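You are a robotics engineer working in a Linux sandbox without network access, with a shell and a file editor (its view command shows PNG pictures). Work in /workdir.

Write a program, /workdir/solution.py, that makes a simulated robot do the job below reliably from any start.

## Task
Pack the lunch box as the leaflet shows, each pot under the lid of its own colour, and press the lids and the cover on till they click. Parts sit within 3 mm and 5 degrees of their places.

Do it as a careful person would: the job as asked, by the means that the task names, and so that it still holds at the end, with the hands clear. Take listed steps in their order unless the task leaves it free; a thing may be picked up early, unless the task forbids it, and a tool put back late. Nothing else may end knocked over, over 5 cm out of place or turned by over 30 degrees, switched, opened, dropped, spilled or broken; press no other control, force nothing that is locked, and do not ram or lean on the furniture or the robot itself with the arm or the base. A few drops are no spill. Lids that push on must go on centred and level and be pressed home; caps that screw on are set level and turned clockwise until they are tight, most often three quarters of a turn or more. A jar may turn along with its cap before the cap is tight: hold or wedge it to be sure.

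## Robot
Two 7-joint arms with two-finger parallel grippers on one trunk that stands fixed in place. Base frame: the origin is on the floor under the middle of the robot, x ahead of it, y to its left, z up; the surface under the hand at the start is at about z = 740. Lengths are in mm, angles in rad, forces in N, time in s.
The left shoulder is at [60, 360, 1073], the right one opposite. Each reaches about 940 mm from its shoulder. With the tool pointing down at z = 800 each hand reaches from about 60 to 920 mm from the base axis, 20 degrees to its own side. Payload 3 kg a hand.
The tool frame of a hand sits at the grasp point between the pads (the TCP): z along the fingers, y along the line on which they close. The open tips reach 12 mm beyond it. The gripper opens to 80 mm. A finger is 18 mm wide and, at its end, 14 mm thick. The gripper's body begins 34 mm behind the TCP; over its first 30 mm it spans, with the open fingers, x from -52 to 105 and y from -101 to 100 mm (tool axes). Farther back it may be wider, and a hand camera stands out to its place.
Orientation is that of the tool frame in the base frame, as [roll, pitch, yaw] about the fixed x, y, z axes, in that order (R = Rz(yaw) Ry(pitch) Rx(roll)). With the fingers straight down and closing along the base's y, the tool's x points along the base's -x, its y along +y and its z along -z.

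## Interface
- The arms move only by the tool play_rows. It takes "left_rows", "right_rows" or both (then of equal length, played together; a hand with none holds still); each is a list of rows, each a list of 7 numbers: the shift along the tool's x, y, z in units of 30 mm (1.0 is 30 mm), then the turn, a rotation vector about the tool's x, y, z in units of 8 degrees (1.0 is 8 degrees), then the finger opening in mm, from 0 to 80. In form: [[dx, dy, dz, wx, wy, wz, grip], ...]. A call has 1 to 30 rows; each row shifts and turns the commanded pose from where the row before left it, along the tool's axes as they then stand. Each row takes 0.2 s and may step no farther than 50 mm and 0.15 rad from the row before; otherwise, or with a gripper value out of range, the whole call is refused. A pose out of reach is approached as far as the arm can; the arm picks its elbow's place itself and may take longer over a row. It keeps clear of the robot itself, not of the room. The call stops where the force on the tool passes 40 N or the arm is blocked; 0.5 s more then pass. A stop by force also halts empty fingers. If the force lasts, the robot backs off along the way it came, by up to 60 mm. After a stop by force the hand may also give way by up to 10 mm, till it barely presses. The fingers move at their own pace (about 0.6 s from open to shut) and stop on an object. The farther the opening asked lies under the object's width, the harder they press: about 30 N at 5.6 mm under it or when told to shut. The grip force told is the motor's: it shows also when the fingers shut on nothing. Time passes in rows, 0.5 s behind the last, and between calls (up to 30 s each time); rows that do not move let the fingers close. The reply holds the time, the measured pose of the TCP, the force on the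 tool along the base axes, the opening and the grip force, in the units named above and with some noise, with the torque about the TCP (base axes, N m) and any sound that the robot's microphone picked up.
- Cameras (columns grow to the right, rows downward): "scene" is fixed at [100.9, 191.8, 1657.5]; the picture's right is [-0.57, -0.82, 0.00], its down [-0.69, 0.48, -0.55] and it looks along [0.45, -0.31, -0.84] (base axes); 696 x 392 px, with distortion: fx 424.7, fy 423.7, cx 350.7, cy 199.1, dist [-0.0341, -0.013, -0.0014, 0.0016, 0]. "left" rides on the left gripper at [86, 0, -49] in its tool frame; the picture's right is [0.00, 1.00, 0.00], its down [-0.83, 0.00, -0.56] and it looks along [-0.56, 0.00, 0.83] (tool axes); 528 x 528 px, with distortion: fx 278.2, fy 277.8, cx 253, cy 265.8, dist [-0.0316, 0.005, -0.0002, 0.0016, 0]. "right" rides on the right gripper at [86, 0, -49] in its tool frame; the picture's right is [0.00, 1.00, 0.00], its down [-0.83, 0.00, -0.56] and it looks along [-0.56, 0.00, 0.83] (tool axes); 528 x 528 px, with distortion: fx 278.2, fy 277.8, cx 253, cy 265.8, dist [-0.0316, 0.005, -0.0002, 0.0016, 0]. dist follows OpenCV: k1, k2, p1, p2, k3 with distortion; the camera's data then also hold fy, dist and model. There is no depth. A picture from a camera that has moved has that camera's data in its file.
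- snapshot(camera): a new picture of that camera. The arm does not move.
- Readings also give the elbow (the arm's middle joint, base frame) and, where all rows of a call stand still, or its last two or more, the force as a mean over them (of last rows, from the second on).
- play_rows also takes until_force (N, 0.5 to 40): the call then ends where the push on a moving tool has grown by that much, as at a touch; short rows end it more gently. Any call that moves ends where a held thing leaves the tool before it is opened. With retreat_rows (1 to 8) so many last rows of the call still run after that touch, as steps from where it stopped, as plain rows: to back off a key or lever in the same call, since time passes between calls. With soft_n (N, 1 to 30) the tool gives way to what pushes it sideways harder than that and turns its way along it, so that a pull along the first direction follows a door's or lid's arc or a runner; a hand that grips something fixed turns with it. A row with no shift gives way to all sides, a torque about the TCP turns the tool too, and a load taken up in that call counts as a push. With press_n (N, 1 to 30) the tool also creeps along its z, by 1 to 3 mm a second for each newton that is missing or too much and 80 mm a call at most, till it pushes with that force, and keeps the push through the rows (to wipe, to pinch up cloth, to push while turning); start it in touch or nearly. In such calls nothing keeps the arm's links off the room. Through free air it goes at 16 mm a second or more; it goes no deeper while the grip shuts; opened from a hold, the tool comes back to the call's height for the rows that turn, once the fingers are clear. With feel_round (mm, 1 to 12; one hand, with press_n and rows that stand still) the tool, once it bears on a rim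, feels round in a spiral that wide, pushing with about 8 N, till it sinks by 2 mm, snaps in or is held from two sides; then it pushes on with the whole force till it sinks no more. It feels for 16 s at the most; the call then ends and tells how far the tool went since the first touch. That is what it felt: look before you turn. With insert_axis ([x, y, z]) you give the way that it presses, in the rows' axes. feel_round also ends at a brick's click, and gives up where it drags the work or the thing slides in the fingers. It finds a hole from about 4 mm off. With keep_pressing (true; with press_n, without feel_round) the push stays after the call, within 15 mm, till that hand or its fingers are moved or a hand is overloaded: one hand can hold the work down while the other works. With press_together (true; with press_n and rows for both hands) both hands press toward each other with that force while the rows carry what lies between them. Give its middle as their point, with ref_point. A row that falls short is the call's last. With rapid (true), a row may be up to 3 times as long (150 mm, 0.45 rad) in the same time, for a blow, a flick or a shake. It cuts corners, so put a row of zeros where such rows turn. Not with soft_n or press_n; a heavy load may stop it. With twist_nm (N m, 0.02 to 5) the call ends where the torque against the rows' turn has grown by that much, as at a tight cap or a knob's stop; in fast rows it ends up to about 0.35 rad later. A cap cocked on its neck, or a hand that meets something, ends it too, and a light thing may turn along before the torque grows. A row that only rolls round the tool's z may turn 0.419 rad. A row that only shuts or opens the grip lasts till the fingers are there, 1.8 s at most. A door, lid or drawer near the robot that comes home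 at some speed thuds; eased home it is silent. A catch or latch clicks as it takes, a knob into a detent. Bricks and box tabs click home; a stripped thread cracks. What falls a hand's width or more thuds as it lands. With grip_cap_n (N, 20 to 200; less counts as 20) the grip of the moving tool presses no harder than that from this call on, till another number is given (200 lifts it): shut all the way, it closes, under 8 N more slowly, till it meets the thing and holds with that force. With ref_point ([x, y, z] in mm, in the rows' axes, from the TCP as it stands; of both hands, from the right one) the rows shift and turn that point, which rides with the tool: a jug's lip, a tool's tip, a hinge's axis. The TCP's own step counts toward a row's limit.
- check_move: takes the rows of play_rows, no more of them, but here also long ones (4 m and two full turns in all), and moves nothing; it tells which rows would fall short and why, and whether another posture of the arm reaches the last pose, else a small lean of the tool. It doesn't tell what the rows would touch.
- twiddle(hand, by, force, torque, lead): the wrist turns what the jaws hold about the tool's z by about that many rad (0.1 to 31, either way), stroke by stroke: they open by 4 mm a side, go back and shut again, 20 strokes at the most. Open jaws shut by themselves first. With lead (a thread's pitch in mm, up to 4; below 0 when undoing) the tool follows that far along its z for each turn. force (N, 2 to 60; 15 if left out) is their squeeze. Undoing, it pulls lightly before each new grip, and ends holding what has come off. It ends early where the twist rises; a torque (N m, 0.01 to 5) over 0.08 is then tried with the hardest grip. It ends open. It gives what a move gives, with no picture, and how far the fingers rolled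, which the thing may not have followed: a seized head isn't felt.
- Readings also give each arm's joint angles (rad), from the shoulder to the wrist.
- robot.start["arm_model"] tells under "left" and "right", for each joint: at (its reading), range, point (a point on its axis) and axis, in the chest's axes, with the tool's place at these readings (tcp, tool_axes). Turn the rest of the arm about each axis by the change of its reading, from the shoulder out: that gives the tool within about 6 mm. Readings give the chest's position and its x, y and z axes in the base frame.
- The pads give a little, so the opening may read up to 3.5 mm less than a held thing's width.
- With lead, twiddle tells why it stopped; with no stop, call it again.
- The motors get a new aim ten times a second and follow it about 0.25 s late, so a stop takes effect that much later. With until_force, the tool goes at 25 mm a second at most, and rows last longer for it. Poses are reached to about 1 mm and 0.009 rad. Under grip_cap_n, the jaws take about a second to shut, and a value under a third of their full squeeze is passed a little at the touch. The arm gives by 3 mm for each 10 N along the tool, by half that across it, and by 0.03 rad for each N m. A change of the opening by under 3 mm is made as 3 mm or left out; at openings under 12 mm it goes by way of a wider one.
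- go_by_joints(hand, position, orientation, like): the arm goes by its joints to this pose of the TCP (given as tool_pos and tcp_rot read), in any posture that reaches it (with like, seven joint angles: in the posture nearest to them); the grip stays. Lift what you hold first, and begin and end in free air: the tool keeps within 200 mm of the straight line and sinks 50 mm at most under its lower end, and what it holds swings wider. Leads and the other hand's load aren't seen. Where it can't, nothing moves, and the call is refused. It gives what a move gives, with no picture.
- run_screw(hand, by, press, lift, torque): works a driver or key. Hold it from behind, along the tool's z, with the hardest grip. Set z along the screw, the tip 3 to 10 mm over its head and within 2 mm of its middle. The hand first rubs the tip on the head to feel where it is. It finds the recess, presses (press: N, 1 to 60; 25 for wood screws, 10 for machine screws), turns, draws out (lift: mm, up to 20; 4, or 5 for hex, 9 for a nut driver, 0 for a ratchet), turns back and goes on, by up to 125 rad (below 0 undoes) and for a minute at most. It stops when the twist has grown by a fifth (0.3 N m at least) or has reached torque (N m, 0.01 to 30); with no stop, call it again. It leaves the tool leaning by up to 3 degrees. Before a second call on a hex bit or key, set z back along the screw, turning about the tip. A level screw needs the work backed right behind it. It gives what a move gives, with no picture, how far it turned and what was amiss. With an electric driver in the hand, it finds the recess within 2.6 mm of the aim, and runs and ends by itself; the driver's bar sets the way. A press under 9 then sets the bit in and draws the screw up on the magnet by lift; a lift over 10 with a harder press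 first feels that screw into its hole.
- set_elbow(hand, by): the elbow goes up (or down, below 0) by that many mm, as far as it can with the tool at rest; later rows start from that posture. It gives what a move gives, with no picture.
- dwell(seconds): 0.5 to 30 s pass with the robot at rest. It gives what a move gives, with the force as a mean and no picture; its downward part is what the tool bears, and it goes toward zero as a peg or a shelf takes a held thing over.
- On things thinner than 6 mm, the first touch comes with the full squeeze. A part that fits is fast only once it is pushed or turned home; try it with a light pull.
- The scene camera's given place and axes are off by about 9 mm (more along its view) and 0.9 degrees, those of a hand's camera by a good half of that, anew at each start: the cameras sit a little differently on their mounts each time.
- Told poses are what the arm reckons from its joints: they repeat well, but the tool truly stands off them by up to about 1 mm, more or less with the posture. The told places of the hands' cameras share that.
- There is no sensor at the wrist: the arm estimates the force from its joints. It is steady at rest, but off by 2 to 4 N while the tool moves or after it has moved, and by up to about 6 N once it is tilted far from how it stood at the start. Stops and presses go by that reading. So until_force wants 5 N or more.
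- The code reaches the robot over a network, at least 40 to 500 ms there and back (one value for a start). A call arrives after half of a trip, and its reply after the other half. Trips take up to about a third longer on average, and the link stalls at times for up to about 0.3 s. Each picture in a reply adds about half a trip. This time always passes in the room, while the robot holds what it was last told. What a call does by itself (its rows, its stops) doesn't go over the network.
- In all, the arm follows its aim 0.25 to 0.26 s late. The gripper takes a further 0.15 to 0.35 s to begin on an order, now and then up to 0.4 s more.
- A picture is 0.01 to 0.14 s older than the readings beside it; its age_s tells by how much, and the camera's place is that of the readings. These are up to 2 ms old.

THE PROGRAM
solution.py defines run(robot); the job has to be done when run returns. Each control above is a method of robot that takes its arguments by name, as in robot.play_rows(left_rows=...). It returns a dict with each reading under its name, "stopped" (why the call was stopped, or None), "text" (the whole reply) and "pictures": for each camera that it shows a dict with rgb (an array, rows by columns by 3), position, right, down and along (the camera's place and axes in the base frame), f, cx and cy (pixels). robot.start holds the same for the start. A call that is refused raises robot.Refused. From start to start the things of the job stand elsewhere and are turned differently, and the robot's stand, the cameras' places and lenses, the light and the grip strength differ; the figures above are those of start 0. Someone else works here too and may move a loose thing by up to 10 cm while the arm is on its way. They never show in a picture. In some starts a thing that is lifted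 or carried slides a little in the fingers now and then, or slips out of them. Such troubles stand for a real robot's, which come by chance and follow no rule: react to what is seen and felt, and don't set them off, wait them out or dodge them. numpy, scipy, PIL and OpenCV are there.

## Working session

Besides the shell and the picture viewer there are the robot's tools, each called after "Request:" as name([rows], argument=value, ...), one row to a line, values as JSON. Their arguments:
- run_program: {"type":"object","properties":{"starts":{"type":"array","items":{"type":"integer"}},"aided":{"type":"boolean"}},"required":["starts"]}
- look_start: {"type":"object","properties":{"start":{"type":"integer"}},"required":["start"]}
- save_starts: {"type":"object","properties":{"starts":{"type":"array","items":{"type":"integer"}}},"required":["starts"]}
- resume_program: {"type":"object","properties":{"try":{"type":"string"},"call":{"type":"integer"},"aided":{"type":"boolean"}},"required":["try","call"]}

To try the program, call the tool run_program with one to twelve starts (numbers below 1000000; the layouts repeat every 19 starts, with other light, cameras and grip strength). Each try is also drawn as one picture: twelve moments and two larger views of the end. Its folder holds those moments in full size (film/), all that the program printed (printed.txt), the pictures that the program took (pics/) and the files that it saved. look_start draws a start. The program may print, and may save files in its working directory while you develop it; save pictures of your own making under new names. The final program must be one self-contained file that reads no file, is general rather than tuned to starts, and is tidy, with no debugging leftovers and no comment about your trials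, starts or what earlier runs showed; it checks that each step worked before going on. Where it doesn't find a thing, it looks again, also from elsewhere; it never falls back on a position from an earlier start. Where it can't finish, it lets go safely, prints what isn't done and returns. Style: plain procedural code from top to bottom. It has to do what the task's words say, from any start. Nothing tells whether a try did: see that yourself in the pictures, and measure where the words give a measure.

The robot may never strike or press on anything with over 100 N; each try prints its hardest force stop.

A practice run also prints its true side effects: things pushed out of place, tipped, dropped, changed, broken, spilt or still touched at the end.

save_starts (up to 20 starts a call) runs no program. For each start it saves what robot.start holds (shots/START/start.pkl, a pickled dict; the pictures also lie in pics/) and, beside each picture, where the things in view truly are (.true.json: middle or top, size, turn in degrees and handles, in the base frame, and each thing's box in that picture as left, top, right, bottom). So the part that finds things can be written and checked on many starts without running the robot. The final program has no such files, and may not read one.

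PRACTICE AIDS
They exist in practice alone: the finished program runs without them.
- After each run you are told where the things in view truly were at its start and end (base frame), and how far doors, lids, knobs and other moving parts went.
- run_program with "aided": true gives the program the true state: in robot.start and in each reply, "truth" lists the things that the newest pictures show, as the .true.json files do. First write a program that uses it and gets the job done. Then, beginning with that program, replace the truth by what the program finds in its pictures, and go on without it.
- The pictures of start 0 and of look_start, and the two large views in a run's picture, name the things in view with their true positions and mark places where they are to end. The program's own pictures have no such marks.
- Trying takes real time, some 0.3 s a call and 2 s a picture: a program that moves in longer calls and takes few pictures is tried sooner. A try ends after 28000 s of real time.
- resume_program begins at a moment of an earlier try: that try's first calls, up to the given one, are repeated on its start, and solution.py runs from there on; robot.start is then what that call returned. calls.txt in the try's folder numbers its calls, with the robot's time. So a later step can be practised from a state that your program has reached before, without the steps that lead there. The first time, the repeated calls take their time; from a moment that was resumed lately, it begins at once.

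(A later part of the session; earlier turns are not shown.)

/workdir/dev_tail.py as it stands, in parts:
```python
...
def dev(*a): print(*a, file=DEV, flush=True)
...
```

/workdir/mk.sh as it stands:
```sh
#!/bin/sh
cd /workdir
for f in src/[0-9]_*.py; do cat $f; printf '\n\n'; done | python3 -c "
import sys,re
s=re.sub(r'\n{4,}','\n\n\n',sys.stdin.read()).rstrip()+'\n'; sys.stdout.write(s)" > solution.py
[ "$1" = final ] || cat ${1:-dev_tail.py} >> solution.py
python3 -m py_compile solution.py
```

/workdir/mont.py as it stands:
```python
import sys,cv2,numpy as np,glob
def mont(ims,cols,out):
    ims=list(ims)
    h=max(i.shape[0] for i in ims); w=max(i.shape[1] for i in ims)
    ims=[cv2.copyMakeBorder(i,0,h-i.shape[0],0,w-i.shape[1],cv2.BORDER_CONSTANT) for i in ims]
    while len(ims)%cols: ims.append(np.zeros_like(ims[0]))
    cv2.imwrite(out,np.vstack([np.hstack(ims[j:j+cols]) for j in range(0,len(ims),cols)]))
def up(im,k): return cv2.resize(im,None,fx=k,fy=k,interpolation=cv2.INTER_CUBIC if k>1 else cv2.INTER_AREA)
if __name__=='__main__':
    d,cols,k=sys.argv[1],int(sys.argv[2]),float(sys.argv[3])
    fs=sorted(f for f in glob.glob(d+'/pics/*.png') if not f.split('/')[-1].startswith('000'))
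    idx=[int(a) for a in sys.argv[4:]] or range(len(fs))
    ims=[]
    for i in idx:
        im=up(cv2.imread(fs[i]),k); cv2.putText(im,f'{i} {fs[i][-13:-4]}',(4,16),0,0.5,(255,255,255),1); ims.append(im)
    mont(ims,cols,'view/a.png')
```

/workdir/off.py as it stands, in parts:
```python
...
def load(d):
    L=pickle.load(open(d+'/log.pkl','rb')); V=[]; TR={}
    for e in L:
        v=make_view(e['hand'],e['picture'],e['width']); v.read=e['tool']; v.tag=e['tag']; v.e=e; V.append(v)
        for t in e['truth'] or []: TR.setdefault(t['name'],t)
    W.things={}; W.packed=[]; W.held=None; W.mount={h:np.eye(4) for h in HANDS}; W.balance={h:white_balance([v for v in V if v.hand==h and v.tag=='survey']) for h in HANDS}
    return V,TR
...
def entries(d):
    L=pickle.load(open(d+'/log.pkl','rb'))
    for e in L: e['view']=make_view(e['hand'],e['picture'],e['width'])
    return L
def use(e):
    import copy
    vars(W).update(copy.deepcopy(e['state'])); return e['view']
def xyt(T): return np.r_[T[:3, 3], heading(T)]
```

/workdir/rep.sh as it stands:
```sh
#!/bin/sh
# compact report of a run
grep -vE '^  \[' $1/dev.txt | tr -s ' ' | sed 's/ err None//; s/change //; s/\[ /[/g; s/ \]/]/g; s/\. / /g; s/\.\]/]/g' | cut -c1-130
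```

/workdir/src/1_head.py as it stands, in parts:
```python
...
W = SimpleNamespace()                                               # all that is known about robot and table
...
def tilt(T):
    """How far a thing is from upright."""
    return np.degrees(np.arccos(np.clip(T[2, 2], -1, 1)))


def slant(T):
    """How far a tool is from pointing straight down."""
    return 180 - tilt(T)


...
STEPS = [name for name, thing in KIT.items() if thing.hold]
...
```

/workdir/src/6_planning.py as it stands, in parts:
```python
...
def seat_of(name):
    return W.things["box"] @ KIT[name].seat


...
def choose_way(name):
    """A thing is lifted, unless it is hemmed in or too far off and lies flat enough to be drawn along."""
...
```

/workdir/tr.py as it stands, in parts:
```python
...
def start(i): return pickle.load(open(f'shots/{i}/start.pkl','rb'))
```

```bash
cd /workdir && sed -i 's/    for name in STEPS:\r\?$/    for name in sorted(STEPS, key=lambda name: KIT[name].colour == "white"):/' t26.py && (python3 t26.py runs/020_start2[0-4] runs/021_start4[16] > /tmp/o1.txt 2>&1 &) ; cat > t34.py <<'E'
from off import *
for d,pick in (('runs/021_start41','white divider'),):
    print(open(d+'/dev.txt').read().count('\n'))
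    L=entries(d); W.clutter=pickle.load(open(d+'/states.pkl','rb'))[1]
    for i,e in enumerate(L):
        T=e['state']['things'].get(pick)
        if T is not None and 'approach' in e['tag']: print(i,e['tag'],xyt(T).round(),round(tilt(T)))
E
python3 t34.py; ./rep.sh runs/021_start41 | head -40
```

```text
931
21 take>approach>approach [ 462. -342.  744.   91.] 0
31 take>approach>approach [ 512. -222.  742.   10.] 90
41 take>approach>approach [ 512. -222.  742.   19.] 90
51 take>approach>approach [ 512. -221.  742.  158.] 90
61 take>approach>approach [ 512. -221.  742.   67.] 90
71 take>approach>approach [ 512. -221.  742.  122.] 90
81 take>approach>approach [ 512. -222.  742.    6.] 90
91 take>approach>approach [ 512. -221.  742.    5.] 90
101 take>approach>approach [ 512. -222.  742.   -4.] 90
111 take>approach>approach [ 512. -221.  742. -174.] 90
121 take>approach>approach [ 512. -221.  742.    3.] 90
131 take>approach>approach [ 512. -222.  742.   12.] 90
141 take>approach>approach [ 512. -222.  742.    8.] 90
151 take>approach>approach [ 512. -221.  742.   52.] 90
161 take>approach>approach [ 512. -222.  742. -162.] 90
171 take>approach>approach [ 512. -222.  742. -162.] 90
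181 take>approach>approach [ 512. -222.  742. -162.] 90
TAKE white divider right pack cost 7 slant 0/0 w 4 [462 -342 744 91] 
SPOT white divider True 1.00/91 [-0 0.7 0 -0] err [1 0 0] tilt 0/0
DROP white divider 8 15
FOUND white divider pics 22-30 [512 -222 742 10] err [0.7 -0.6 0] tilt 90/90 4s
TAKE white divider right pack cost 172 slant 90/0 w 32 [512 -222 742 10] PASS
SPOT white divider True 0.99/136 [3.5 -0 0.1 0] err [4.2 -0.7 0] tilt 90/90
FOUND white divider pics 32-40 [512 -222 742 19] err [1 -0.6 0] tilt 90/90 4s
TAKE white divider right pack cost 240 slant 90/0 w 32 [512 -222 742 19] PASS
SPOT white divider True 0.88/136 [-3.6 0 -0.1 0] err [-2.6 -0.5 0] tilt 90/90
FOUND white divider pics 42-50 [512 -221 742 158] err [0.9 -0.4 0] tilt 90/90 4s
TAKE white divider right pack cost 238 slant 90/0 w 32 [512 -221 742 158] PASS
SPOT white divider True 0.99/137 [3.4 -0 0 -0] err [4.4 -0.4 0] tilt 90/90
FOUND white divider pics 52-60 [512 -221 742 67] err [1 -0.5 0] tilt 90/90 4s
TAKE white divider right ferry cost 240 slant 90/0 w 32 [512 -221 742 67] 
SPOT white divider True 0.98/206 [0.8 -0 -0 0] err [1.8 -0.4 0] tilt 90/90
FOUND white divider pics 62-70 [512 -221 742 122] err [1 -0.4 0] tilt 90/90 4s
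TAKE white divider right ferry cost 241 slant 90/0 w 32 [512 -221 742 122] 
SPOT white divider True 0.98/201 [1.2 0 -0.3 -0] err [-0.2 -0.1 0] tilt 90/90
FOUND white divider pics 72-80 [512 -222 742 6] err [0.9 -0.5 0] tilt 90/90 4s
TAKE white divider left ferry cost 262 slant 90/0 w 32 [512 -222 742 6] 
SPOT white divider True 0.98/241 [-0.4 0 0.1 -0] err [0.5 -0.7 0] tilt 90/90
FOUND white divider pics 82-90 [512 -221 742 5] err [1.1 -0.5 0] tilt 90/90 5s
TAKE white divider right pack cost 296 slant 90/0 w 32 [512 -221 742 5] PASS
SPOT white divider True 0.98/136 [-4 0 -0.3 0] err [-3 -0.3 0] tilt 90/90
FOUND white divider pics 92-100 [512 -222 742 -4] err [1 -0.6 0] tilt 90/90 5s
TAKE white divider right ferry cost 308 slant 90/0 w 32 [512 -222 742 -4] 
SPOT white divider True 0.99/204 [-0.9 0 -0.1 -0] err [2 -0.5 0] tilt 90/90
FOUND white divider pics 102-110 [512 -221 742 -174] err [1 -0.4 0] tilt 90/90 5s
TAKE white divider right ferry cost 307 slant 90/0 w 32 [512 -221 742 -174] 
SPOT white divider True 0.99/243 [-0.1 0 -0 0] err [1.1 -0.4 0] tilt 90/90
FOUND white divider pics 112-120 [512 -221 742 3] err [1 -0.3 0] tilt 90/90 4s
TAKE white divider right ferry cost 309 slant 90/0 w 32 [512 -221 742 3] 
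SPOT white divider True 0.99/204 [1.3 0 -0.2 -0] err [-0.3 -0.2 0] tilt 90/90
FOUND white divider pics 122-130 [512 -222 742 12] err [0.9 -0.6 0] tilt 90/90 5s
TAKE white divider right pack cost 332 slant 90/0 w 32 [512 -222 742 12] PASS
SPOT white divider True 0.99/136 [3.4 -0 -0.2 0] err [4.3 -0.4 0] tilt 90/90
FOUND white divider pics 132-140 [512 -222 742 8] err [1 -0.5 0] tilt 90/90 5s
TAKE white divider left ferry cost 342 slant 90/0 w 32 [512 -222 742 8] 
SPOT white divider True 0.98/245 [-0.3 0 0.1 -0] err [0.7 -0.6 0] tilt 90/90
FOUND white divider pics 142-150 [512 -221 742 52] err [0.9 -0.5 0] tilt 90/90 5s
```

```bash
cd /workdir && cat > t34.py <<'E'
from off import *
def desc(name,w,t0):
    print(name,w.kind,w.hand,'cost %.0f'%w.cost,'w',w.width, None if w.grasp is None else ('tool',xyt(w.start@w.grasp).round(),'slant %.0f'%slant(w.start@w.grasp)),'goal',None if w.goal is None else w.goal[:3,3].round(),'PASS' if w.second is not None else '','%.1fs'%(time.time()-t0),flush=True)
d='runs/021_start41'
L=entries(d); W.clutter=pickle.load(open(d+'/states.pkl','rb'))[1]
use(L[31]); W.failed=[]; n='white divider'
t0=time.time(); w=choose_way(n); desc(n,w,t0)
if w.kind=='drag':
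    W.things[n]=w.goal; t0=time.time(); desc(n,choose_way(n),t0)
for d in sys.argv[1:]:
    L=entries(d); W.clutter=pickle.load(open(d+'/states.pkl','rb'))[1]
    use(L[21]); W.failed=[]; print(d)
    for n in STEPS:
        if n not in W.things: print(n,'missing'); continue
        t0=time.time(); w=choose_way(n)
        if w.cost>12 or w.kind!='pack': desc(n,w,t0)
        if w.kind=='drag':
            W.things[n]=w.goal; t0=time.time(); desc('   '+n,choose_way(n),t0) if 0 else None; w=choose_way(n); desc('    then',w,t0)
        W.things[n]=seat_of(n); W.packed.append(n)
E
python3 t34.py runs/020_start22 runs/021_start41 runs/021_start46 runs/020_start23 runs/020_start30 runs/021_start38 runs/021_start40 runs/021_start42 runs/021_start44; cat /tmp/o1.txt
```

```text
white divider drag right cost 98 w 0.0 ('tool', array([ 504., -238.,  756.,   60.]), 'slant 0') goal [ 472. -222.  742.]  0.3s
white divider pack right cost 76 w 32 ('tool', array([ 419., -239.,  752.,    1.]), 'slant 0') goal None PASS 0.0s
runs/020_start22
blue lid drag left cost 155 w 0.0 ('tool', array([898., 174., 769.,  75.]), 'slant 28') goal [821. 165. 740.]  4.4s
    then pack left cost 6 w 55.5 ('tool', array([821., 165., 754.,  84.]), 'slant 0') goal [ 559. -110.  777.]  0.0s
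spoon pack right cost 18 w 12 ('tool', array([ 518., -474.,  758.,  155.]), 'slant 0') goal [ 494. -123.  772.]  0.0s
runs/021_start41
blue lid ferry left cost 95 w 55.5 ('tool', array([900., 178., 757., -30.]), 'slant 31') goal [462.  14. 740.]  0.2s
spoon pack right cost 21 w 12 ('tool', array([ 518., -474.,  758.,  155.]), 'slant 0') goal [ 495. -123.  772.]  0.0s
runs/021_start46
runs/020_start23
white divider missing
orange divider missing
red pot missing
yellow pot missing
green pot missing
blue pot missing
red lid missing
yellow lid missing
green lid missing
blue lid missing
ice pack missing
spoon missing
cover missing
runs/020_start30
white divider missing
orange divider missing
red pot missing
yellow pot missing
green pot missing
blue pot missing
red lid missing
yellow lid missing
green lid missing
blue lid missing
ice pack missing
spoon missing
cover missing
runs/021_start38
blue lid ferry left cost 43 w 55.5 ('tool', array([819.,  39., 757., -34.]), 'slant 24') goal [ 534. -106.  740.]  0.2s
runs/021_start40
red lid ferry left cost 32 w 55.5 ('tool', array([805.,  47., 755., -13.]), 'slant 12') goal [486. -58. 740.]  0.2s
runs/021_start42
yellow lid pack left cost 28 w 55.5 ('tool', array([779., 251., 754., -49.]), 'slant 0') goal [435. -57. 777.]  0.2s
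ice pack pack right cost 67 w 47 ('tool', array([ 602., -312.,  779.,   86.]), 'slant 0') goal [499. -73. 744.]  0.2s
spoon ferry right cost 20 w 12 ('tool', array([ 591., -109.,  758.,   96.]), 'slant 0') goal [ 630. -106.  740.]  0.4s
runs/021_start44
blue lid pack left cost 24 w 55.5 ('tool', array([835., 290., 754., -12.]), 'slant 0') goal [600. -36. 777.]  0.0s
spoon ferry right cost 40 w 12 ('tool', array([ 456., -380.,  761.,   18.]), 'slant 24') goal [486. -82. 740.]  0.4s
runs/020_start20 box [-4.47  0.35  0.54]
  right True [ 1.18 -0.34  0.36] [0.99 0.99 1.   1.   0.99 1.  ] vs old [-0.  0.  0. -0.]
  left True [ 0.95 -0.28  0.48] [0.99 0.99 0.98 0.99 0.99 0.99] vs old [-0.03 -0.01  0.01  0.01]
   od 1.7/0(0.62) rp 1.8/0(0.67) yp 1.5/0(0.74) gp 1.9/0(0.68) bp 1.5/0(0.79) rl 1.1/0(0.59) yl 1.3/0(0.75) gl 1.9/0(0.55) bl 1.4/0(0.68) ip 1.7/0(0.86) cc 1.1/0(0.73) wd 1.1/0(0.62) ss 1.6/0(0.72) 12s
```

```bash
cd /workdir && sleep 60; cat /tmp/o1.txt; python3 t26.py runs/020_start30 runs/021_start42
```

```text
runs/020_start20 box [-4.47  0.35  0.54]
  right True [ 1.18 -0.34  0.36] [0.99 0.99 1.   1.   0.99 1.  ] vs old [-0.  0.  0. -0.]
  left True [ 0.95 -0.28  0.48] [0.99 0.99 0.98 0.99 0.99 0.99] vs old [-0.03 -0.01  0.01  0.01]
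   od 1.7/0(0.62) rp 1.8/0(0.67) yp 1.5/0(0.74) gp 1.9/0(0.68) bp 1.5/0(0.79) rl 1.1/0(0.59) yl 1.3/0(0.75) gl 1.9/0(0.55) bl 1.4/0(0.68) ip 1.7/0(0.86) cc 1.1/0(0.73) wd 1.1/0(0.62) ss 1.6/0(0.72) 12s
runs/020_start22 box [ 1.87 -4.62  0.02]
  right True [ 0.36 -0.2   0.06] [0.99 0.99 0.99 0.99 0.99 0.99] vs old [-0.01 -0.01 -0.01  0.  ]
  left True [ 0.25 -0.33 -0.05] [1.   0.99 0.99 0.99 0.99 0.99] vs old [-0.    0.   -0.02 -0.  ]
   od 1.3/0(0.61) rp 1.5/0(0.57) yp 1.4/0(0.66) gp 1.2/0(0.78) bp 1.2/0(0.80) rl 1.1/0(0.78) yl 1.4/0(0.68) gl 1.2/0(0.68) bl 1.9/0(0.58) ip 1.5/0(0.87) cc 1.4/-0(0.76) wd 1.2/-0(0.62) ss 2.3/0(0.73) 12s
runs/020_start23 box [-1.87 -0.6  -0.14]
runs/020_start24 box [ 2.28 -3.23  0.25]
  right True [-0.37  0.25  0.37] [0.99 0.99 0.98 1.   1.   0.99] vs old [-0.    0.    0.01 -0.  ]
  left True [0.81 0.27 0.35] [0.99 0.99 0.99 0.99 0.99 0.99] vs old [-0.01 -0.01  0.    0.  ]
   od 0.2/0(0.77) rp 0.6/0(0.80) yp 0.4/0(0.78) gp 0.6/0(0.76) bp 0.6/0(0.62) rl 1.0/0(0.78) yl 0.6/0(0.72) gl 1.2/0(0.76) bl 0.8/0(0.70) ip 0.8/-0(0.86) cc 0.5/0(0.76) wd 0.7/0(0.76) ss 0.5/-0(0.72) 11s
runs/021_start41 box [ -2.   -10.38  -0.31]
  right True [ 0.84 -0.48  0.06] [0.99 0.99 0.99 0.99 0.99 1.  ] vs old [-0. -0.  0. -0.]
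  left True [ 0.81 -0.35 -0.07] [0.99 0.99 1.   0.99 0.99 0.99] vs old [ 0.  0.  0. -0.]
   od 2.0/-0(0.61) rp 1.6/0(0.60) yp 1.8/0(0.66) gp 1.8/0(0.78) bp 1.7/0(0.82) rl 1.3/0(0.79) yl 1.7/0(0.70) gl 1.6/0(0.66) bl 2.0/0(0.60) ip 1.7/-0(0.87) cc 1.5/-0(0.74) wd 1.7/-0(0.62) ss 2.1/-0(0.71) 11s
runs/021_start46 box [-0.43  1.18  0.07]
  right True [ 0.08 -0.48 -0.24] [0.99 0.99 0.99 0.99 0.99 1.  ] vs old [-0.  0.  0. -0.]
  left True [-0.04 -0.36 -0.23] [0.99 0.99 1.   1.   0.99 1.  ] vs old [ 0.  0.  0. -0.]
   od 0.9/-0(0.69) rp 2.1/0(0.82) yp 1.1/0(0.79) gp 1.7/0(0.62) bp 1.5/0(0.80) rl 1.3/0(0.81) yl 1.1/0(0.71) gl 2.1/0(0.64) bl 1.4/0(0.77) ip 0.9/-0(0.86) cc 1.2/-0(0.74) wd 0.8/-0(0.62) ss 0.9/0(0.78) 14s
runs/020_start30 box [ 1.85  1.55 -0.88]
runs/021_start42 box [-3.42  3.81 -0.17]
  right True [-0.18  1.21 -0.33] [1.   0.99 0.99 0.99 0.99 0.99] vs old [ 0. -0.  0. -0.]
  left True [ 0.68  0.72 -0.6 ] [0.99 0.97 0.99 0.99 0.99 0.98] vs old [-0.  0.  0.  0.]
   od 1.4/0(0.59) rp 1.2/0(0.71) yp 1.3/0(0.76) gp 0.8/0(0.75) bp 0.7/0(0.68) rl 0.7/0(0.78) yl 2.0/0(0.68) gl 1.0/0(0.78) bl 2.3/0(0.74) ip 1.7/0(0.89) cc 1.5/-0(0.71) wd 1.0/1(0.59) ss 1.3/0(0.75) 13s
```

```bash
cd /workdir && ./mk.sh && cp -r src src_v4
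```

```text
(no output)
```

Request:
run_program(starts=[57,59,60,61,63,65,49,53,54,55,22,32], aided=true)

```text
start 57: the program ran to its end; ended at 961 s after 469 calls; force stops 0; side effects: none; picture: runs/022_start57/film.png
truly, at the start (base frame, mm): lunch box middle [697.0, -232.0, 753.0], turned 141.0 degrees; white divider middle [535.0, -443.0, 760.0], turned -88.0 degrees; orange divider middle [577.0, -441.0, 760.0], turned -88.0 degrees; red pot middle [384.0, -26.0, 761.0], turned 131.0 degrees; yellow pot middle [732.0, 50.0, 761.0], turned -23.0 degrees; green pot middle [359.0, -182.0, 761.0], turned 39.0 degrees; blue pot middle [525.0, -192.0, 761.0], turned 1.0 degrees; ice pack middle [426.0, -282.0, 757.0], turned 63.0 degrees; picnic spoon middle [589.0, -551.0, 746.0], turned -93.0 degrees; red lid middle [553.0, 69.0, 746.0], turned -36.0 degrees; yellow lid middle [526.0, -83.0, 746.0], turned -23.0 degrees; green lid middle [672.0, -72.0, 746.0], turned -96.0 degrees; blue lid middle [818.0, 42.0, 746.0], turned -61.0 degrees; lunch box cover middle [730.0, -470.0, 768.0], turned -89.0 degrees; dome nut middle [592.0, 185.0, 751.0], turned -90.0 degrees; grinding cone middle [530.0, 185.0, 753.0], turned -90.0 degrees
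truly, at the end (base frame, mm): lunch box middle [699.0, -232.0, 753.0], turned 141.0 degrees; white divider middle [719.0, -249.0, 760.0], turned -39.0 degrees; orange divider middle [719.0, -248.0, 760.0], turned -130.0 degrees; red pot middle [724.0, -293.0, 765.0], turned 46.0 degrees; yellow pot middle [673.0, -252.0, 765.0], turned -3.0 degrees; ice pack middle [647.0, -191.0, 761.0], turned 141.0 degrees; picnic spoon middle [648.0, -190.0, 779.0], turned 140.0 degrees; red lid middle [724.0, -293.0, 783.0], turned -31.0 degrees; yellow lid middle [673.0, -252.0, 783.0], turned -3.0 degrees; green lid middle [762.0, -246.0, 783.0], turned -161.0 degrees; blue lid middle [713.0, -205.0, 783.0], turned -97.0 degrees; lunch box cover middle [699.0, -232.0, 787.0], turned -39.0 degrees; napkin middle [423.0, -749.0, 759.0], its own corners [[512.0, -709.0, 741.0], [508.0, -807.0, 744.0], [405.0, -842.0, 741.0], [366.0, -638.0, 743.0]], 25% lying open; slotted block middle [556.0, -442.0, 746.0], turned -88.0 degrees; thumb nut middle [530.0, 310.0, 746.0], turned -90.0 degrees; mill case middle [690.0, 435.0, 825.0], turned -90.0 degrees

start 59: the program ran to its end; ended at 879 s after 463 calls; force stops 0; side effects: none; picture: runs/022_start59/film.png
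truly, at the start (base frame, mm): lunch box middle [680.0, -80.0, 753.0], turned -90.0 degrees; white divider middle [556.0, -273.0, 760.0], turned -89.0 degrees; orange divider middle [598.0, -273.0, 760.0], turned -89.0 degrees; red pot middle [452.0, 95.0, 761.0], turned -22.0 degrees; yellow pot middle [568.0, -5.0, 761.0], turned -11.0 degrees; green pot middle [552.0, 89.0, 761.0], turned -124.0 degrees; blue pot middle [554.0, 179.0, 761.0], turned -62.0 degrees; ice pack middle [457.0, -171.0, 757.0], turned 121.0 degrees; picnic spoon middle [445.0, -341.0, 746.0], turned 174.0 degrees; red lid middle [803.0, 47.0, 746.0], turned 130.0 degrees; yellow lid middle [805.0, 210.0, 746.0], turned -119.0 degrees; green lid middle [710.0, 133.0, 746.0], turned -37.0 degrees; blue lid middle [808.0, -131.0, 746.0], turned -113.0 degrees; lunch box cover middle [741.0, -359.0, 768.0], turned -63.0 degrees; slotted block middle [577.0, -273.0, 746.0], turned -89.0 degrees; grinding cone middle [580.0, 335.0, 753.0], turned -90.0 degrees
truly, at the end (base frame, mm): lunch box middle [681.0, -80.0, 753.0], turned -90.0 degrees; white divider middle [681.0, -54.0, 760.0], turned -90.0 degrees; orange divider middle [681.0, -53.0, 760.0], turned 180.0 degrees; red pot middle [710.0, -20.0, 765.0], turned -67.0 degrees; yellow pot middle [711.0, -86.0, 765.0], turned -48.0 degrees; blue pot middle [648.0, -86.0, 765.0], turned -110.0 degrees; ice pack middle [681.0, -145.0, 761.0], turned 90.0 degrees; picnic spoon middle [680.0, -145.0, 779.0], turned -91.0 degrees; red lid middle [710.0, -20.0, 783.0], turned 118.0 degrees; yellow lid middle [711.0, -86.0, 783.0], turned -110.0 degrees; green lid middle [649.0, -21.0, 783.0], turned -23.0 degrees; blue lid middle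 [648.0, -86.0, 783.0], turned -80.0 degrees; lunch box cover middle [681.0, -80.0, 787.0], turned -90.0 degrees; napkin middle [473.0, -599.0, 759.0], its own corners [[562.0, -559.0, 741.0], [558.0, -657.0, 744.0], [455.0, -692.0, 741.0], [416.0, -488.0, 743.0]], 25% lying open; thumb nut middle [580.0, 460.0, 746.0], turned -90.0 degrees; thumb nut middle [580.0, 402.0, 746.0], turned -90.0 degrees

start 60: the program ran to its end; ended at 881 s after 443 calls; force stops 0; side effects: none; picture: runs/022_start60/film.png
truly, at the start (base frame, mm): lunch box middle [557.0, -141.0, 753.0], turned 164.0 degrees; white divider middle [460.0, -342.0, 760.0], turned -89.0 degrees; orange divider middle [502.0, -341.0, 760.0], turned -89.0 degrees; red pot middle [370.0, -95.0, 761.0], turned 22.0 degrees; yellow pot middle [470.0, 190.0, 761.0], turned 7.0 degrees; green pot middle [599.0, 32.0, 761.0], turned 62.0 degrees; blue pot middle [584.0, 190.0, 761.0], turned -27.0 degrees; ice pack middle [732.0, -133.0, 757.0], turned 177.0 degrees; picnic spoon middle [519.0, -474.0, 746.0], turned -115.0 degrees; red lid middle [754.0, 166.0, 746.0], turned -45.0 degrees; yellow lid middle [731.0, 72.0, 746.0], turned -167.0 degrees; green lid middle [449.0, 41.0, 746.0], turned -56.0 degrees; blue lid middle [899.0, 179.0, 746.0], turned 154.0 degrees; lunch box cover middle [741.0, -357.0, 768.0], turned -91.0 degrees; pillar middle [659.0, 400.0, 781.0], turned -90.0 degrees; dome nut middle [592.0, 285.0, 751.0], turned -90.0 degrees
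truly, at the end (base frame, mm): lunch box middle [558.0, -142.0, 753.0], turned 164.0 degrees; white divider middle [583.0, -149.0, 760.0], turned 164.0 degrees; orange divider middle [583.0, -149.0, 760.0], turned -106.0 degrees; red pot middle [605.0, -187.0, 765.0], turned -33.0 degrees; yellow pot middle [543.0, -170.0, 765.0], turned -64.0 degrees; green pot middle [622.0, -129.0, 765.0], turned 8.0 degrees; blue pot middle [560.0, -110.0, 765.0], turned 5.0 degrees; ice pack middle [494.0, -124.0, 761.0], turned 164.0 degrees; picnic spoon middle [495.0, -123.0, 779.0], turned 164.0 degrees; red lid middle [605.0, -187.0, 783.0], turned -48.0 degrees; yellow lid middle [543.0, -170.0, 783.0], turned 175.0 degrees; green lid middle [622.0, -129.0, 783.0], turned -136.0 degrees; blue lid middle [560.0, -110.0, 783.0], turned 8.0 degrees; lunch box cover middle [558.0, -142.0, 787.0], turned 164.0 degrees; napkin middle [423.0, -649.0, 759.0], its own corners [[512.0, -609.0, 741.0], [508.0, -707.0, 744.0], [405.0, -742.0, 741.0], [366.0, -538.0, 743.0]], 25% lying open; thumb nut middle [530.0, 410.0, 746.0], turned -90.0 degrees

start 61: the program ran to its end; ended at 1103 s after 519 calls; force stops 0; side effects: none; picture: runs/022_start61/film.png
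truly, at the start (base frame, mm): lunch box middle [435.0, -89.0, 753.0], turned 14.0 degrees; white divider middle [474.0, -298.0, 760.0], turned -91.0 degrees; orange divider middle [516.0, -299.0, 760.0], turned -91.0 degrees; red pot middle [524.0, 180.0, 761.0], turned 84.0 degrees; yellow pot middle [758.0, 37.0, 761.0], turned 7.0 degrees; green pot middle [659.0, -7.0, 761.0], turned -21.0 degrees; blue pot middle [487.0, 68.0, 761.0], turned 103.0 degrees; ice pack middle [602.0, -314.0, 757.0], turned -4.0 degrees; picnic spoon middle [591.0, -113.0, 746.0], turned -174.0 degrees; red lid middle [614.0, 191.0, 746.0], turned 34.0 degrees; yellow lid middle [777.0, 251.0, 746.0], turned 91.0 degrees; green lid middle [652.0, 94.0, 746.0], turned 36.0 degrees; blue lid middle [729.0, -134.0, 746.0], turned -106.0 degrees; lunch box cover middle [718.0, -321.0, 768.0], turned -89.0 degrees; crank grip middle [650.0, 283.0, 758.0], turned -90.0 degrees; dome nut middle [592.0, 335.0, 751.0], turned -90.0 degrees
truly, at the end (base frame, mm): lunch box middle [436.0, -89.0, 753.0], turned 14.0 degrees; white divider middle [410.0, -95.0, 760.0], turned -166.0 degrees; orange divider middle [410.0, -95.0, 760.0], turned -76.0 degrees; red pot middle [371.0, -72.0, 765.0], turned 55.0 degrees; green pot middle [385.0, -132.0, 765.0], turned -45.0 degrees; ice pack middle [498.0, -74.0, 761.0], turned 13.0 degrees; picnic spoon middle [499.0, -74.0, 779.0], turned 14.0 degrees; red lid middle [371.0, -72.0, 783.0], turned -27.0 degrees; yellow lid middle [434.0, -58.0, 783.0], turned -106.0 degrees; green lid middle [385.0, -132.0, 783.0], turned -22.0 degrees; blue lid middle [449.0, -118.0, 783.0], turned -111.0 degrees; lunch box cover middle [436.0, -89.0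, 787.0], turned -166.0 degrees; napkin middle [423.0, -599.0, 759.0], its own corners [[512.0, -559.0, 741.0], [508.0, -657.0, 744.0], [405.0, -692.0, 741.0], [366.0, -488.0, 743.0]], 25% lying open; red slat middle [360.0, -920.0, 746.0], turned -92.0 degrees; red slat middle [420.0, -920.0, 746.0], turned -89.0 degrees; slotted block middle [495.0, -298.0, 746.0], turned -91.0 degrees

start 63: the program ran to its end; ended at 845 s after 426 calls; force stops 0; side effects: none; picture: runs/022_start63/film.png
truly, at the start (base frame, mm): lunch box middle [630.0, -30.0, 753.0], turned -90.0 degrees; white divider middle [486.0, -237.0, 760.0], turned -94.0 degrees; orange divider middle [528.0, -240.0, 760.0], turned -94.0 degrees; red pot middle [713.0, 133.0, 761.0], turned 7.0 degrees; yellow pot middle [495.0, 181.0, 761.0], turned -84.0 degrees; green pot middle [442.0, -101.0, 761.0], turned -15.0 degrees; blue pot middle [508.0, 64.0, 761.0], turned -140.0 degrees; ice pack middle [327.0, -214.0, 757.0], turned -118.0 degrees; picnic spoon middle [457.0, -380.0, 746.0], turned -72.0 degrees; red lid middle [582.0, 227.0, 746.0], turned 7.0 degrees; yellow lid middle [761.0, -55.0, 746.0], turned -42.0 degrees; green lid middle [607.0, 129.0, 746.0], turned 22.0 degrees; blue lid middle [833.0, 289.0, 746.0], turned 175.0 degrees; lunch box cover middle [685.0, -261.0, 768.0], turned -78.0 degrees; grinding cone middle [530.0, 385.0, 753.0], turned -90.0 degrees; dome nut middle [592.0, 385.0, 751.0], turned -90.0 degrees
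truly, at the end (base frame, mm): lunch box middle [631.0, -30.0, 753.0], turned -90.0 degrees; white divider middle [631.0, -3.0, 760.0], turned -90.0 degrees; orange divider middle [632.0, -3.0, 760.0], turned -180.0 degrees; red pot middle [661.0, 30.0, 765.0], turned 23.0 degrees; yellow pot middle [663.0, -36.0, 765.0], turned -135.0 degrees; green pot middle [599.0, 29.0, 765.0], turned -53.0 degrees; blue pot middle [600.0, -36.0, 765.0], turned 170.0 degrees; ice pack middle [631.0, -95.0, 761.0], turned 90.0 degrees; picnic spoon middle [631.0, -94.0, 779.0], turned -90.0 degrees; red lid middle [661.0, 30.0, 783.0], turned 28.0 degrees; yellow lid middle [663.0, -36.0, 783.0], turned -13.0 degrees; green lid middle [599.0, 29.0, 783.0], turned -21.0 degrees; blue lid middle [600.0, -36.0, 783.0], turned 158.0 degrees; lunch box cover middle [631.0, -30.0, 787.0], turned -90.0 degrees; napkin middle [423.0, -549.0, 759.0], its own corners [[512.0, -509.0, 741.0], [508.0, -607.0, 744.0], [405.0, -642.0, 741.0], [366.0, -438.0, 743.0]], 25% lying open; thumb nut middle [530.0, 510.0, 746.0], turned -90.0 degrees

start 65: the program ran to its end; ended at 739 s after 427 calls; force stops 0; side effects: none; picture: runs/022_start65/film.png
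truly, at the start (base frame, mm): lunch box middle [568.0, -135.0, 753.0], turned 165.0 degrees; white divider middle [491.0, -364.0, 760.0], turned -101.0 degrees; orange divider middle [532.0, -372.0, 760.0], turned -101.0 degrees; red pot middle [568.0, 147.0, 761.0], turned -84.0 degrees; yellow pot middle [678.0, 6.0, 761.0], turned -124.0 degrees; green pot middle [478.0, 130.0, 761.0], turned 64.0 degrees; blue pot middle [679.0, 161.0, 761.0], turned -156.0 degrees; ice pack middle [752.0, -177.0, 757.0], turned 17.0 degrees; picnic spoon middle [606.0, -371.0, 746.0], turned -175.0 degrees; red lid middle [563.0, 22.0, 746.0], turned 162.0 degrees; yellow lid middle [767.0, -54.0, 746.0], turned 22.0 degrees; green lid middle [334.0, -19.0, 746.0], turned -177.0 degrees; blue lid middle [806.0, 159.0, 746.0], turned 38.0 degrees; lunch box cover middle [732.0, -358.0, 768.0], turned -90.0 degrees; slotted block middle [511.0, -368.0, 746.0], turned -101.0 degrees; pillar middle [659.0, 400.0, 781.0], turned -90.0 degrees
truly, at the end (base frame, mm): lunch box middle [569.0, -134.0, 753.0], turned 165.0 degrees; white divider middle [595.0, -141.0, 760.0], turned 165.0 degrees; orange divider middle [594.0, -141.0, 760.0], turned -105.0 degrees; red pot middle [618.0, -180.0, 765.0], turned -114.0 degrees; yellow pot middle [554.0, -163.0, 765.0], turned -171.0 degrees; green pot middle [634.0, -120.0, 765.0], turned 0.0 degrees; blue pot middle [571.0, -104.0, 765.0], turned -144.0 degrees; ice pack middle [504.0, -118.0, 761.0], turned -15.0 degrees; picnic spoon middle [505.0, -117.0, 779.0], turned 165.0 degrees; red lid middle [618.0, -180.0, 783.0], turned 105.0 degrees; yellow lid middle [554.0, -163.0, 783.0], turned 38.0 degrees; green lid middle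 [634.0, -120.0, 783.0], turned 154.0 degrees; blue lid middle [571.0, -104.0, 783.0], turned 24.0 degrees; lunch box cover middle [569.0, -134.0, 787.0], turned 165.0 degrees; napkin middle [423.0, -649.0, 759.0], its own corners [[512.0, -609.0, 741.0], [508.0, -707.0, 744.0], [405.0, -742.0, 741.0], [366.0, -538.0, 743.0]], 25% lying open; slotted block middle [511.0, -368.0, 746.0], turned -101.0 degrees

start 49: the program ran to its end; ended at 1061 s after 500 calls; force stops 0; side effects: none; picture: runs/022_start49/film.png
truly, at the start (base frame, mm): lunch box middle [630.0, -80.0, 753.0], turned -90.0 degrees; white divider middle [495.0, -285.0, 760.0], turned -104.0 degrees; orange divider middle [535.0, -295.0, 760.0], turned -104.0 degrees; red pot middle [371.0, -142.0, 761.0], turned 49.0 degrees; yellow pot middle [459.0, -21.0, 761.0], turned -13.0 degrees; green pot middle [465.0, -107.0, 761.0], turned -142.0 degrees; blue pot middle [633.0, 80.0, 761.0], turned 127.0 degrees; ice pack middle [613.0, -273.0, 757.0], turned 9.0 degrees; picnic spoon middle [526.0, -414.0, 746.0], turned 104.0 degrees; red lid middle [798.0, 230.0, 746.0], turned -142.0 degrees; yellow lid middle [589.0, 200.0, 746.0], turned -25.0 degrees; green lid middle [757.0, -68.0, 746.0], turned 43.0 degrees; blue lid middle [350.0, 179.0, 746.0], turned 55.0 degrees; lunch box cover middle [732.0, -308.0, 768.0], turned -90.0 degrees; crank grip middle [650.0, 283.0, 758.0], turned -90.0 degrees; dome nut middle [592.0, 335.0, 751.0], turned -90.0 degrees
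truly, at the end (base frame, mm): lunch box middle [631.0, -79.0, 753.0], turned -90.0 degrees; white divider middle [631.0, -53.0, 760.0], turned -90.0 degrees; orange divider middle [631.0, -52.0, 760.0], turned 180.0 degrees; red pot middle [663.0, -20.0, 765.0], turned 13.0 degrees; yellow pot middle [662.0, -86.0, 765.0], turned -48.0 degrees; green pot middle [598.0, -20.0, 765.0], turned -172.0 degrees; blue pot middle [600.0, -86.0, 765.0], turned 86.0 degrees; ice pack middle [631.0, -144.0, 761.0], turned -90.0 degrees; picnic spoon middle [631.0, -144.0, 779.0], turned -90.0 degrees; red lid middle [663.0, -20.0, 783.0], turned 172.0 degrees; yellow lid middle [662.0, -86.0, 783.0], turned 5.0 degrees; green lid middle [598.0, -20.0, 783.0], turned 78.0 degrees; lunch box cover middle [631.0, -79.0, 787.0], turned -90.0 degrees; napkin middle [423.0, -599.0, 759.0], its own corners [[512.0, -559.0, 741.0], [508.0, -657.0, 744.0], [405.0, -692.0, 741.0], [366.0, -488.0, 743.0]], 25% lying open; thumb nut middle [530.0, 460.0, 746.0], turned -90.0 degrees; thumb nut middle [530.0, 402.0, 746.0], turned -90.0 degrees

start 53: the program ran to its end; ended at 868 s after 434 calls; force stops 0; side effects: none; picture: runs/022_start53/film.png
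truly, at the start (base frame, mm): lunch box middle [630.0, -230.0, 753.0], turned -90.0 degrees; white divider middle [462.0, -412.0, 760.0], turned -112.0 degrees; orange divider middle [501.0, -428.0, 760.0], turned -112.0 degrees; red pot middle [661.0, 21.0, 761.0], turned 78.0 degrees; yellow pot middle [330.0, -68.0, 761.0], turned -107.0 degrees; green pot middle [761.0, 34.0, 761.0], turned -53.0 degrees; blue pot middle [492.0, -242.0, 761.0], turned -165.0 degrees; ice pack middle [622.0, -466.0, 757.0], turned -2.0 degrees; picnic spoon middle [535.0, -593.0, 746.0], turned -178.0 degrees; red lid middle [465.0, 52.0, 746.0], turned -49.0 degrees; yellow lid middle [749.0, -291.0, 746.0], turned -72.0 degrees; green lid middle [772.0, -187.0, 746.0], turned 61.0 degrees; blue lid middle [572.0, 53.0, 746.0], turned -55.0 degrees; lunch box cover middle [736.0, -451.0, 768.0], turned -86.0 degrees; crank grip middle [650.0, 133.0, 758.0], turned -90.0 degrees; dome nut middle [592.0, 185.0, 751.0], turned -90.0 degrees
truly, at the end (base frame, mm): lunch box middle [632.0, -230.0, 753.0], turned -90.0 degrees; white divider middle [632.0, -203.0, 760.0], turned -90.0 degrees; orange divider middle [632.0, -203.0, 760.0], turned -180.0 degrees; red pot middle [662.0, -171.0, 765.0], turned 49.0 degrees; yellow pot middle [663.0, -236.0, 765.0], turned -154.0 degrees; green pot middle [601.0, -170.0, 765.0], turned -33.0 degrees; blue pot middle [600.0, -236.0, 765.0], turned -178.0 degrees; ice pack middle [631.0, -295.0, 761.0], turned -90.0 degrees; picnic spoon middle [630.0, -294.0, 779.0], turned -90.0 degrees; red lid middle [662.0, -171.0, 783.0], turned -95.0 degrees; yellow lid middle [663.0, -236.0, 783.0], turned 7.0 degrees; green lid middle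 [601.0, -170.0, 783.0], turned 93.0 degrees; blue lid middle [600.0, -236.0, 783.0], turned -99.0 degrees; lunch box cover middle [632.0, -230.0, 787.0], turned -90.0 degrees; napkin middle [423.0, -749.0, 759.0], its own corners [[512.0, -709.0, 741.0], [508.0, -807.0, 744.0], [405.0, -842.0, 741.0], [366.0, -638.0, 743.0]], 25% lying open; slotted block middle [481.0, -420.0, 746.0], turned -112.0 degrees

start 54: the program ran to its end; ended at 738 s after 448 calls; force stops 1, the hardest at 40 N; side effects: none; picture: runs/022_start54/film.png
truly, at the start (base frame, mm): lunch box middle [630.0, -230.0, 753.0], turned -90.0 degrees; white divider middle [487.0, -438.0, 760.0], turned -86.0 degrees; orange divider middle [529.0, -435.0, 760.0], turned -86.0 degrees; red pot middle [372.0, -148.0, 761.0], turned 153.0 degrees; yellow pot middle [640.0, -47.0, 761.0], turned 26.0 degrees; green pot middle [465.0, -277.0, 761.0], turned -11.0 degrees; blue pot middle [480.0, -167.0, 761.0], turned 46.0 degrees; ice pack middle [612.0, -454.0, 757.0], turned 7.0 degrees; picnic spoon middle [395.0, -576.0, 746.0], turned -70.0 degrees; red lid middle [699.0, 60.0, 746.0], turned -33.0 degrees; yellow lid middle [750.0, -267.0, 746.0], turned -163.0 degrees; green lid middle [533.0, 9.0, 746.0], turned -167.0 degrees; blue lid middle [812.0, 46.0, 746.0], turned -57.0 degrees; lunch box cover middle [732.0, -458.0, 768.0], turned -90.0 degrees; crank grip middle [650.0, 133.0, 758.0], turned -90.0 degrees; grinding ring middle [670.0, 210.0, 754.0], turned -90.0 degrees
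truly, at the end (base frame, mm): lunch box middle [631.0, -231.0, 753.0], turned -90.0 degrees; white divider middle [631.0, -204.0, 760.0], turned -90.0 degrees; orange divider middle [630.0, -204.0, 760.0], turned 180.0 degrees; red pot middle [662.0, -170.0, 765.0], turned 123.0 degrees; yellow pot middle [661.0, -237.0, 765.0], turned 5.0 degrees; green pot middle [599.0, -171.0, 765.0], turned -26.0 degrees; blue pot middle [599.0, -237.0, 765.0], turned 15.0 degrees; ice pack middle [630.0, -296.0, 761.0], turned -90.0 degrees; picnic spoon middle [629.0, -296.0, 779.0], turned -91.0 degrees; red lid middle [662.0, -170.0, 783.0], turned -65.0 degrees; yellow lid middle [661.0, -237.0, 783.0], turned -126.0 degrees; green lid middle [599.0, -171.0, 783.0], turned 151.0 degrees; blue lid middle [599.0, -237.0, 783.0], turned -156.0 degrees; lunch box cover middle [631.0, -231.0, 787.0], turned -90.0 degrees; napkin middle [423.0, -749.0, 759.0], its own corners [[512.0, -709.0, 741.0], [508.0, -807.0, 744.0], [405.0, -842.0, 741.0], [366.0, -638.0, 743.0]], 25% lying open; slotted block middle [508.0, -437.0, 746.0], turned -86.0 degrees

start 55: the program ran to its end; ended at 769 s after 470 calls; force stops 0; side effects: none; picture: runs/022_start55/film.png
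truly, at the start (base frame, mm): lunch box middle [686.0, -180.0, 753.0], turned -76.0 degrees; white divider middle [477.0, -362.0, 760.0], turned -87.0 degrees; orange divider middle [519.0, -359.0, 760.0], turned -87.0 degrees; red pot middle [428.0, -117.0, 761.0], turned -77.0 degrees; yellow pot middle [517.0, -123.0, 761.0], turned 179.0 degrees; green pot middle [532.0, 94.0, 761.0], turned -95.0 degrees; blue pot middle [459.0, 10.0, 761.0], turned 124.0 degrees; ice pack middle [604.0, -375.0, 757.0], turned -2.0 degrees; picnic spoon middle [495.0, -490.0, 746.0], turned 79.0 degrees; red lid middle [573.0, 2.0, 746.0], turned 13.0 degrees; yellow lid middle [733.0, -12.0, 746.0], turned -81.0 degrees; green lid middle [489.0, -230.0, 746.0], turned -139.0 degrees; blue lid middle [656.0, 94.0, 746.0], turned 62.0 degrees; lunch box cover middle [737.0, -409.0, 768.0], turned -84.0 degrees; grinding cone middle [530.0, 235.0, 753.0], turned -90.0 degrees; crank grip middle [650.0, 183.0, 758.0], turned -90.0 degrees
truly, at the end (base frame, mm): lunch box middle [687.0, -179.0, 753.0], turned -76.0 degrees; white divider middle [680.0, -153.0, 760.0], turned -76.0 degrees; orange divider middle [681.0, -154.0, 760.0], turned -166.0 degrees; red pot middle [701.0, -116.0, 765.0], turned -73.0 degrees; yellow pot middle [718.0, -178.0, 765.0], turned 158.0 degrees; green pot middle [642.0, -130.0, 765.0], turned -125.0 degrees; blue pot middle [658.0, -194.0, 765.0], turned 93.0 degrees; ice pack middle [702.0, -243.0, 761.0], turned -76.0 degrees; picnic spoon middle [701.0, -242.0, 779.0], turned -76.0 degrees; red lid middle [701.0, -116.0, 783.0], turned -17.0 degrees; yellow lid middle [718.0, -178.0, 783.0], turned -103.0 degrees; green lid middle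 [642.0, -130.0, 783.0], turned -140.0 degrees; blue lid middle [658.0, -194.0, 783.0], turned 47.0 degrees; lunch box cover middle [687.0, -179.0, 787.0], turned -76.0 degrees; napkin middle [423.0, -699.0, 759.0], its own corners [[512.0, -659.0, 741.0], [508.0, -757.0, 744.0], [405.0, -792.0, 741.0], [366.0, -588.0, 743.0]], 25% lying open; thumb nut middle [530.0, 360.0, 746.0], turned -90.0 degrees

start 22: the program ran to its end; ended at 776 s after 429 calls; force stops 0; side effects: none; picture: runs/022_start22/film.png
truly, at the start (base frame, mm): lunch box middle [557.0, -141.0, 753.0], turned 164.0 degrees; white divider middle [460.0, -342.0, 760.0], turned -89.0 degrees; orange divider middle [502.0, -341.0, 760.0], turned -89.0 degrees; red pot middle [370.0, -95.0, 761.0], turned 22.0 degrees; yellow pot middle [470.0, 190.0, 761.0], turned 7.0 degrees; green pot middle [599.0, 32.0, 761.0], turned 62.0 degrees; blue pot middle [584.0, 190.0, 761.0], turned -27.0 degrees; ice pack middle [732.0, -133.0, 757.0], turned 177.0 degrees; picnic spoon middle [519.0, -474.0, 746.0], turned -115.0 degrees; red lid middle [754.0, 166.0, 746.0], turned -45.0 degrees; yellow lid middle [731.0, 72.0, 746.0], turned -167.0 degrees; green lid middle [449.0, 41.0, 746.0], turned -56.0 degrees; blue lid middle [899.0, 179.0, 746.0], turned 154.0 degrees; lunch box cover middle [741.0, -357.0, 768.0], turned -91.0 degrees; slotted block middle [481.0, -342.0, 746.0], turned -89.0 degrees; dome nut middle [592.0, 285.0, 751.0], turned -90.0 degrees
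truly, at the end (base frame, mm): lunch box middle [558.0, -142.0, 753.0], turned 164.0 degrees; white divider middle [583.0, -149.0, 760.0], turned 164.0 degrees; orange divider middle [583.0, -149.0, 760.0], turned -106.0 degrees; red pot middle [607.0, -187.0, 765.0], turned -40.0 degrees; yellow pot middle [544.0, -171.0, 765.0], turned -71.0 degrees; green pot middle [622.0, -129.0, 765.0], turned 17.0 degrees; blue pot middle [559.0, -109.0, 765.0], turned 3.0 degrees; ice pack middle [495.0, -124.0, 761.0], turned 164.0 degrees; picnic spoon middle [495.0, -124.0, 779.0], turned 164.0 degrees; red lid middle [607.0, -187.0, 783.0], turned -50.0 degrees; yellow lid middle [544.0, -171.0, 783.0], turned 176.0 degrees; green lid middle [622.0, -129.0, 783.0], turned -115.0 degrees; blue lid middle [559.0, -109.0, 783.0], turned 123.0 degrees; lunch box cover middle [558.0, -142.0, 787.0], turned 164.0 degrees; napkin middle [423.0, -649.0, 759.0], its own corners [[512.0, -609.0, 741.0], [508.0, -707.0, 744.0], [405.0, -742.0, 741.0], [366.0, -538.0, 743.0]], 25% lying open; thumb nut middle [530.0, 410.0, 746.0], turned -90.0 degrees

start 32: the program ran to its end; ended at 864 s after 494 calls; force stops 0; side effects: none; picture: runs/022_start32/film.png
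truly, at the start (base frame, mm): lunch box middle [684.0, -193.0, 753.0], turned 5.0 degrees; white divider middle [544.0, -405.0, 760.0], turned -75.0 degrees; orange divider middle [584.0, -395.0, 760.0], turned -75.0 degrees; red pot middle [817.0, 55.0, 761.0], turned -71.0 degrees; yellow pot middle [435.0, -16.0, 761.0], turned 95.0 degrees; green pot middle [474.0, -219.0, 761.0], turned 112.0 degrees; blue pot middle [482.0, -119.0, 761.0], turned 121.0 degrees; ice pack middle [388.0, -221.0, 757.0], turned 167.0 degrees; picnic spoon middle [556.0, -525.0, 746.0], turned -74.0 degrees; red lid middle [692.0, 110.0, 746.0], turned -66.0 degrees; yellow lid middle [800.0, -58.0, 746.0], turned 1.0 degrees; green lid middle [501.0, 128.0, 746.0], turned -27.0 degrees; blue lid middle [600.0, 4.0, 746.0], turned 166.0 degrees; lunch box cover middle [757.0, -391.0, 768.0], turned -94.0 degrees; slotted block middle [564.0, -400.0, 746.0], turned -75.0 degrees; crank grip middle [700.0, 183.0, 758.0], turned -90.0 degrees
truly, at the end (base frame, mm): lunch box middle [685.0, -193.0, 753.0], turned 5.0 degrees; white divider middle [658.0, -196.0, 760.0], turned -175.0 degrees; orange divider middle [658.0, -195.0, 760.0], turned -85.0 degrees; red pot middle [623.0, -167.0, 765.0], turned -167.0 degrees; yellow pot middle [688.0, -163.0, 765.0], turned 56.0 degrees; green pot middle [628.0, -229.0, 765.0], turned 148.0 degrees; blue pot middle [693.0, -224.0, 765.0], turned 126.0 degrees; ice pack middle [750.0, -188.0, 761.0], turned -175.0 degrees; picnic spoon middle [750.0, -188.0, 779.0], turned 5.0 degrees; red lid middle [623.0, -167.0, 783.0], turned -135.0 degrees; yellow lid middle [688.0, -163.0, 783.0], turned 41.0 degrees; green lid middle [628.0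, -229.0, 783.0], turned -80.0 degrees; blue lid middle [693.0, -224.0, 783.0], turned 150.0 degrees; lunch box cover middle [685.0, -193.0, 787.0], turned -175.0 degrees; napkin middle [473.0, -699.0, 759.0], its own corners [[562.0, -659.0, 741.0], [558.0, -757.0, 744.0], [455.0, -792.0, 741.0], [416.0, -588.0, 743.0]], 25% lying open; slotted block middle [564.0, -400.0, 746.0], turned -75.0 degrees
```

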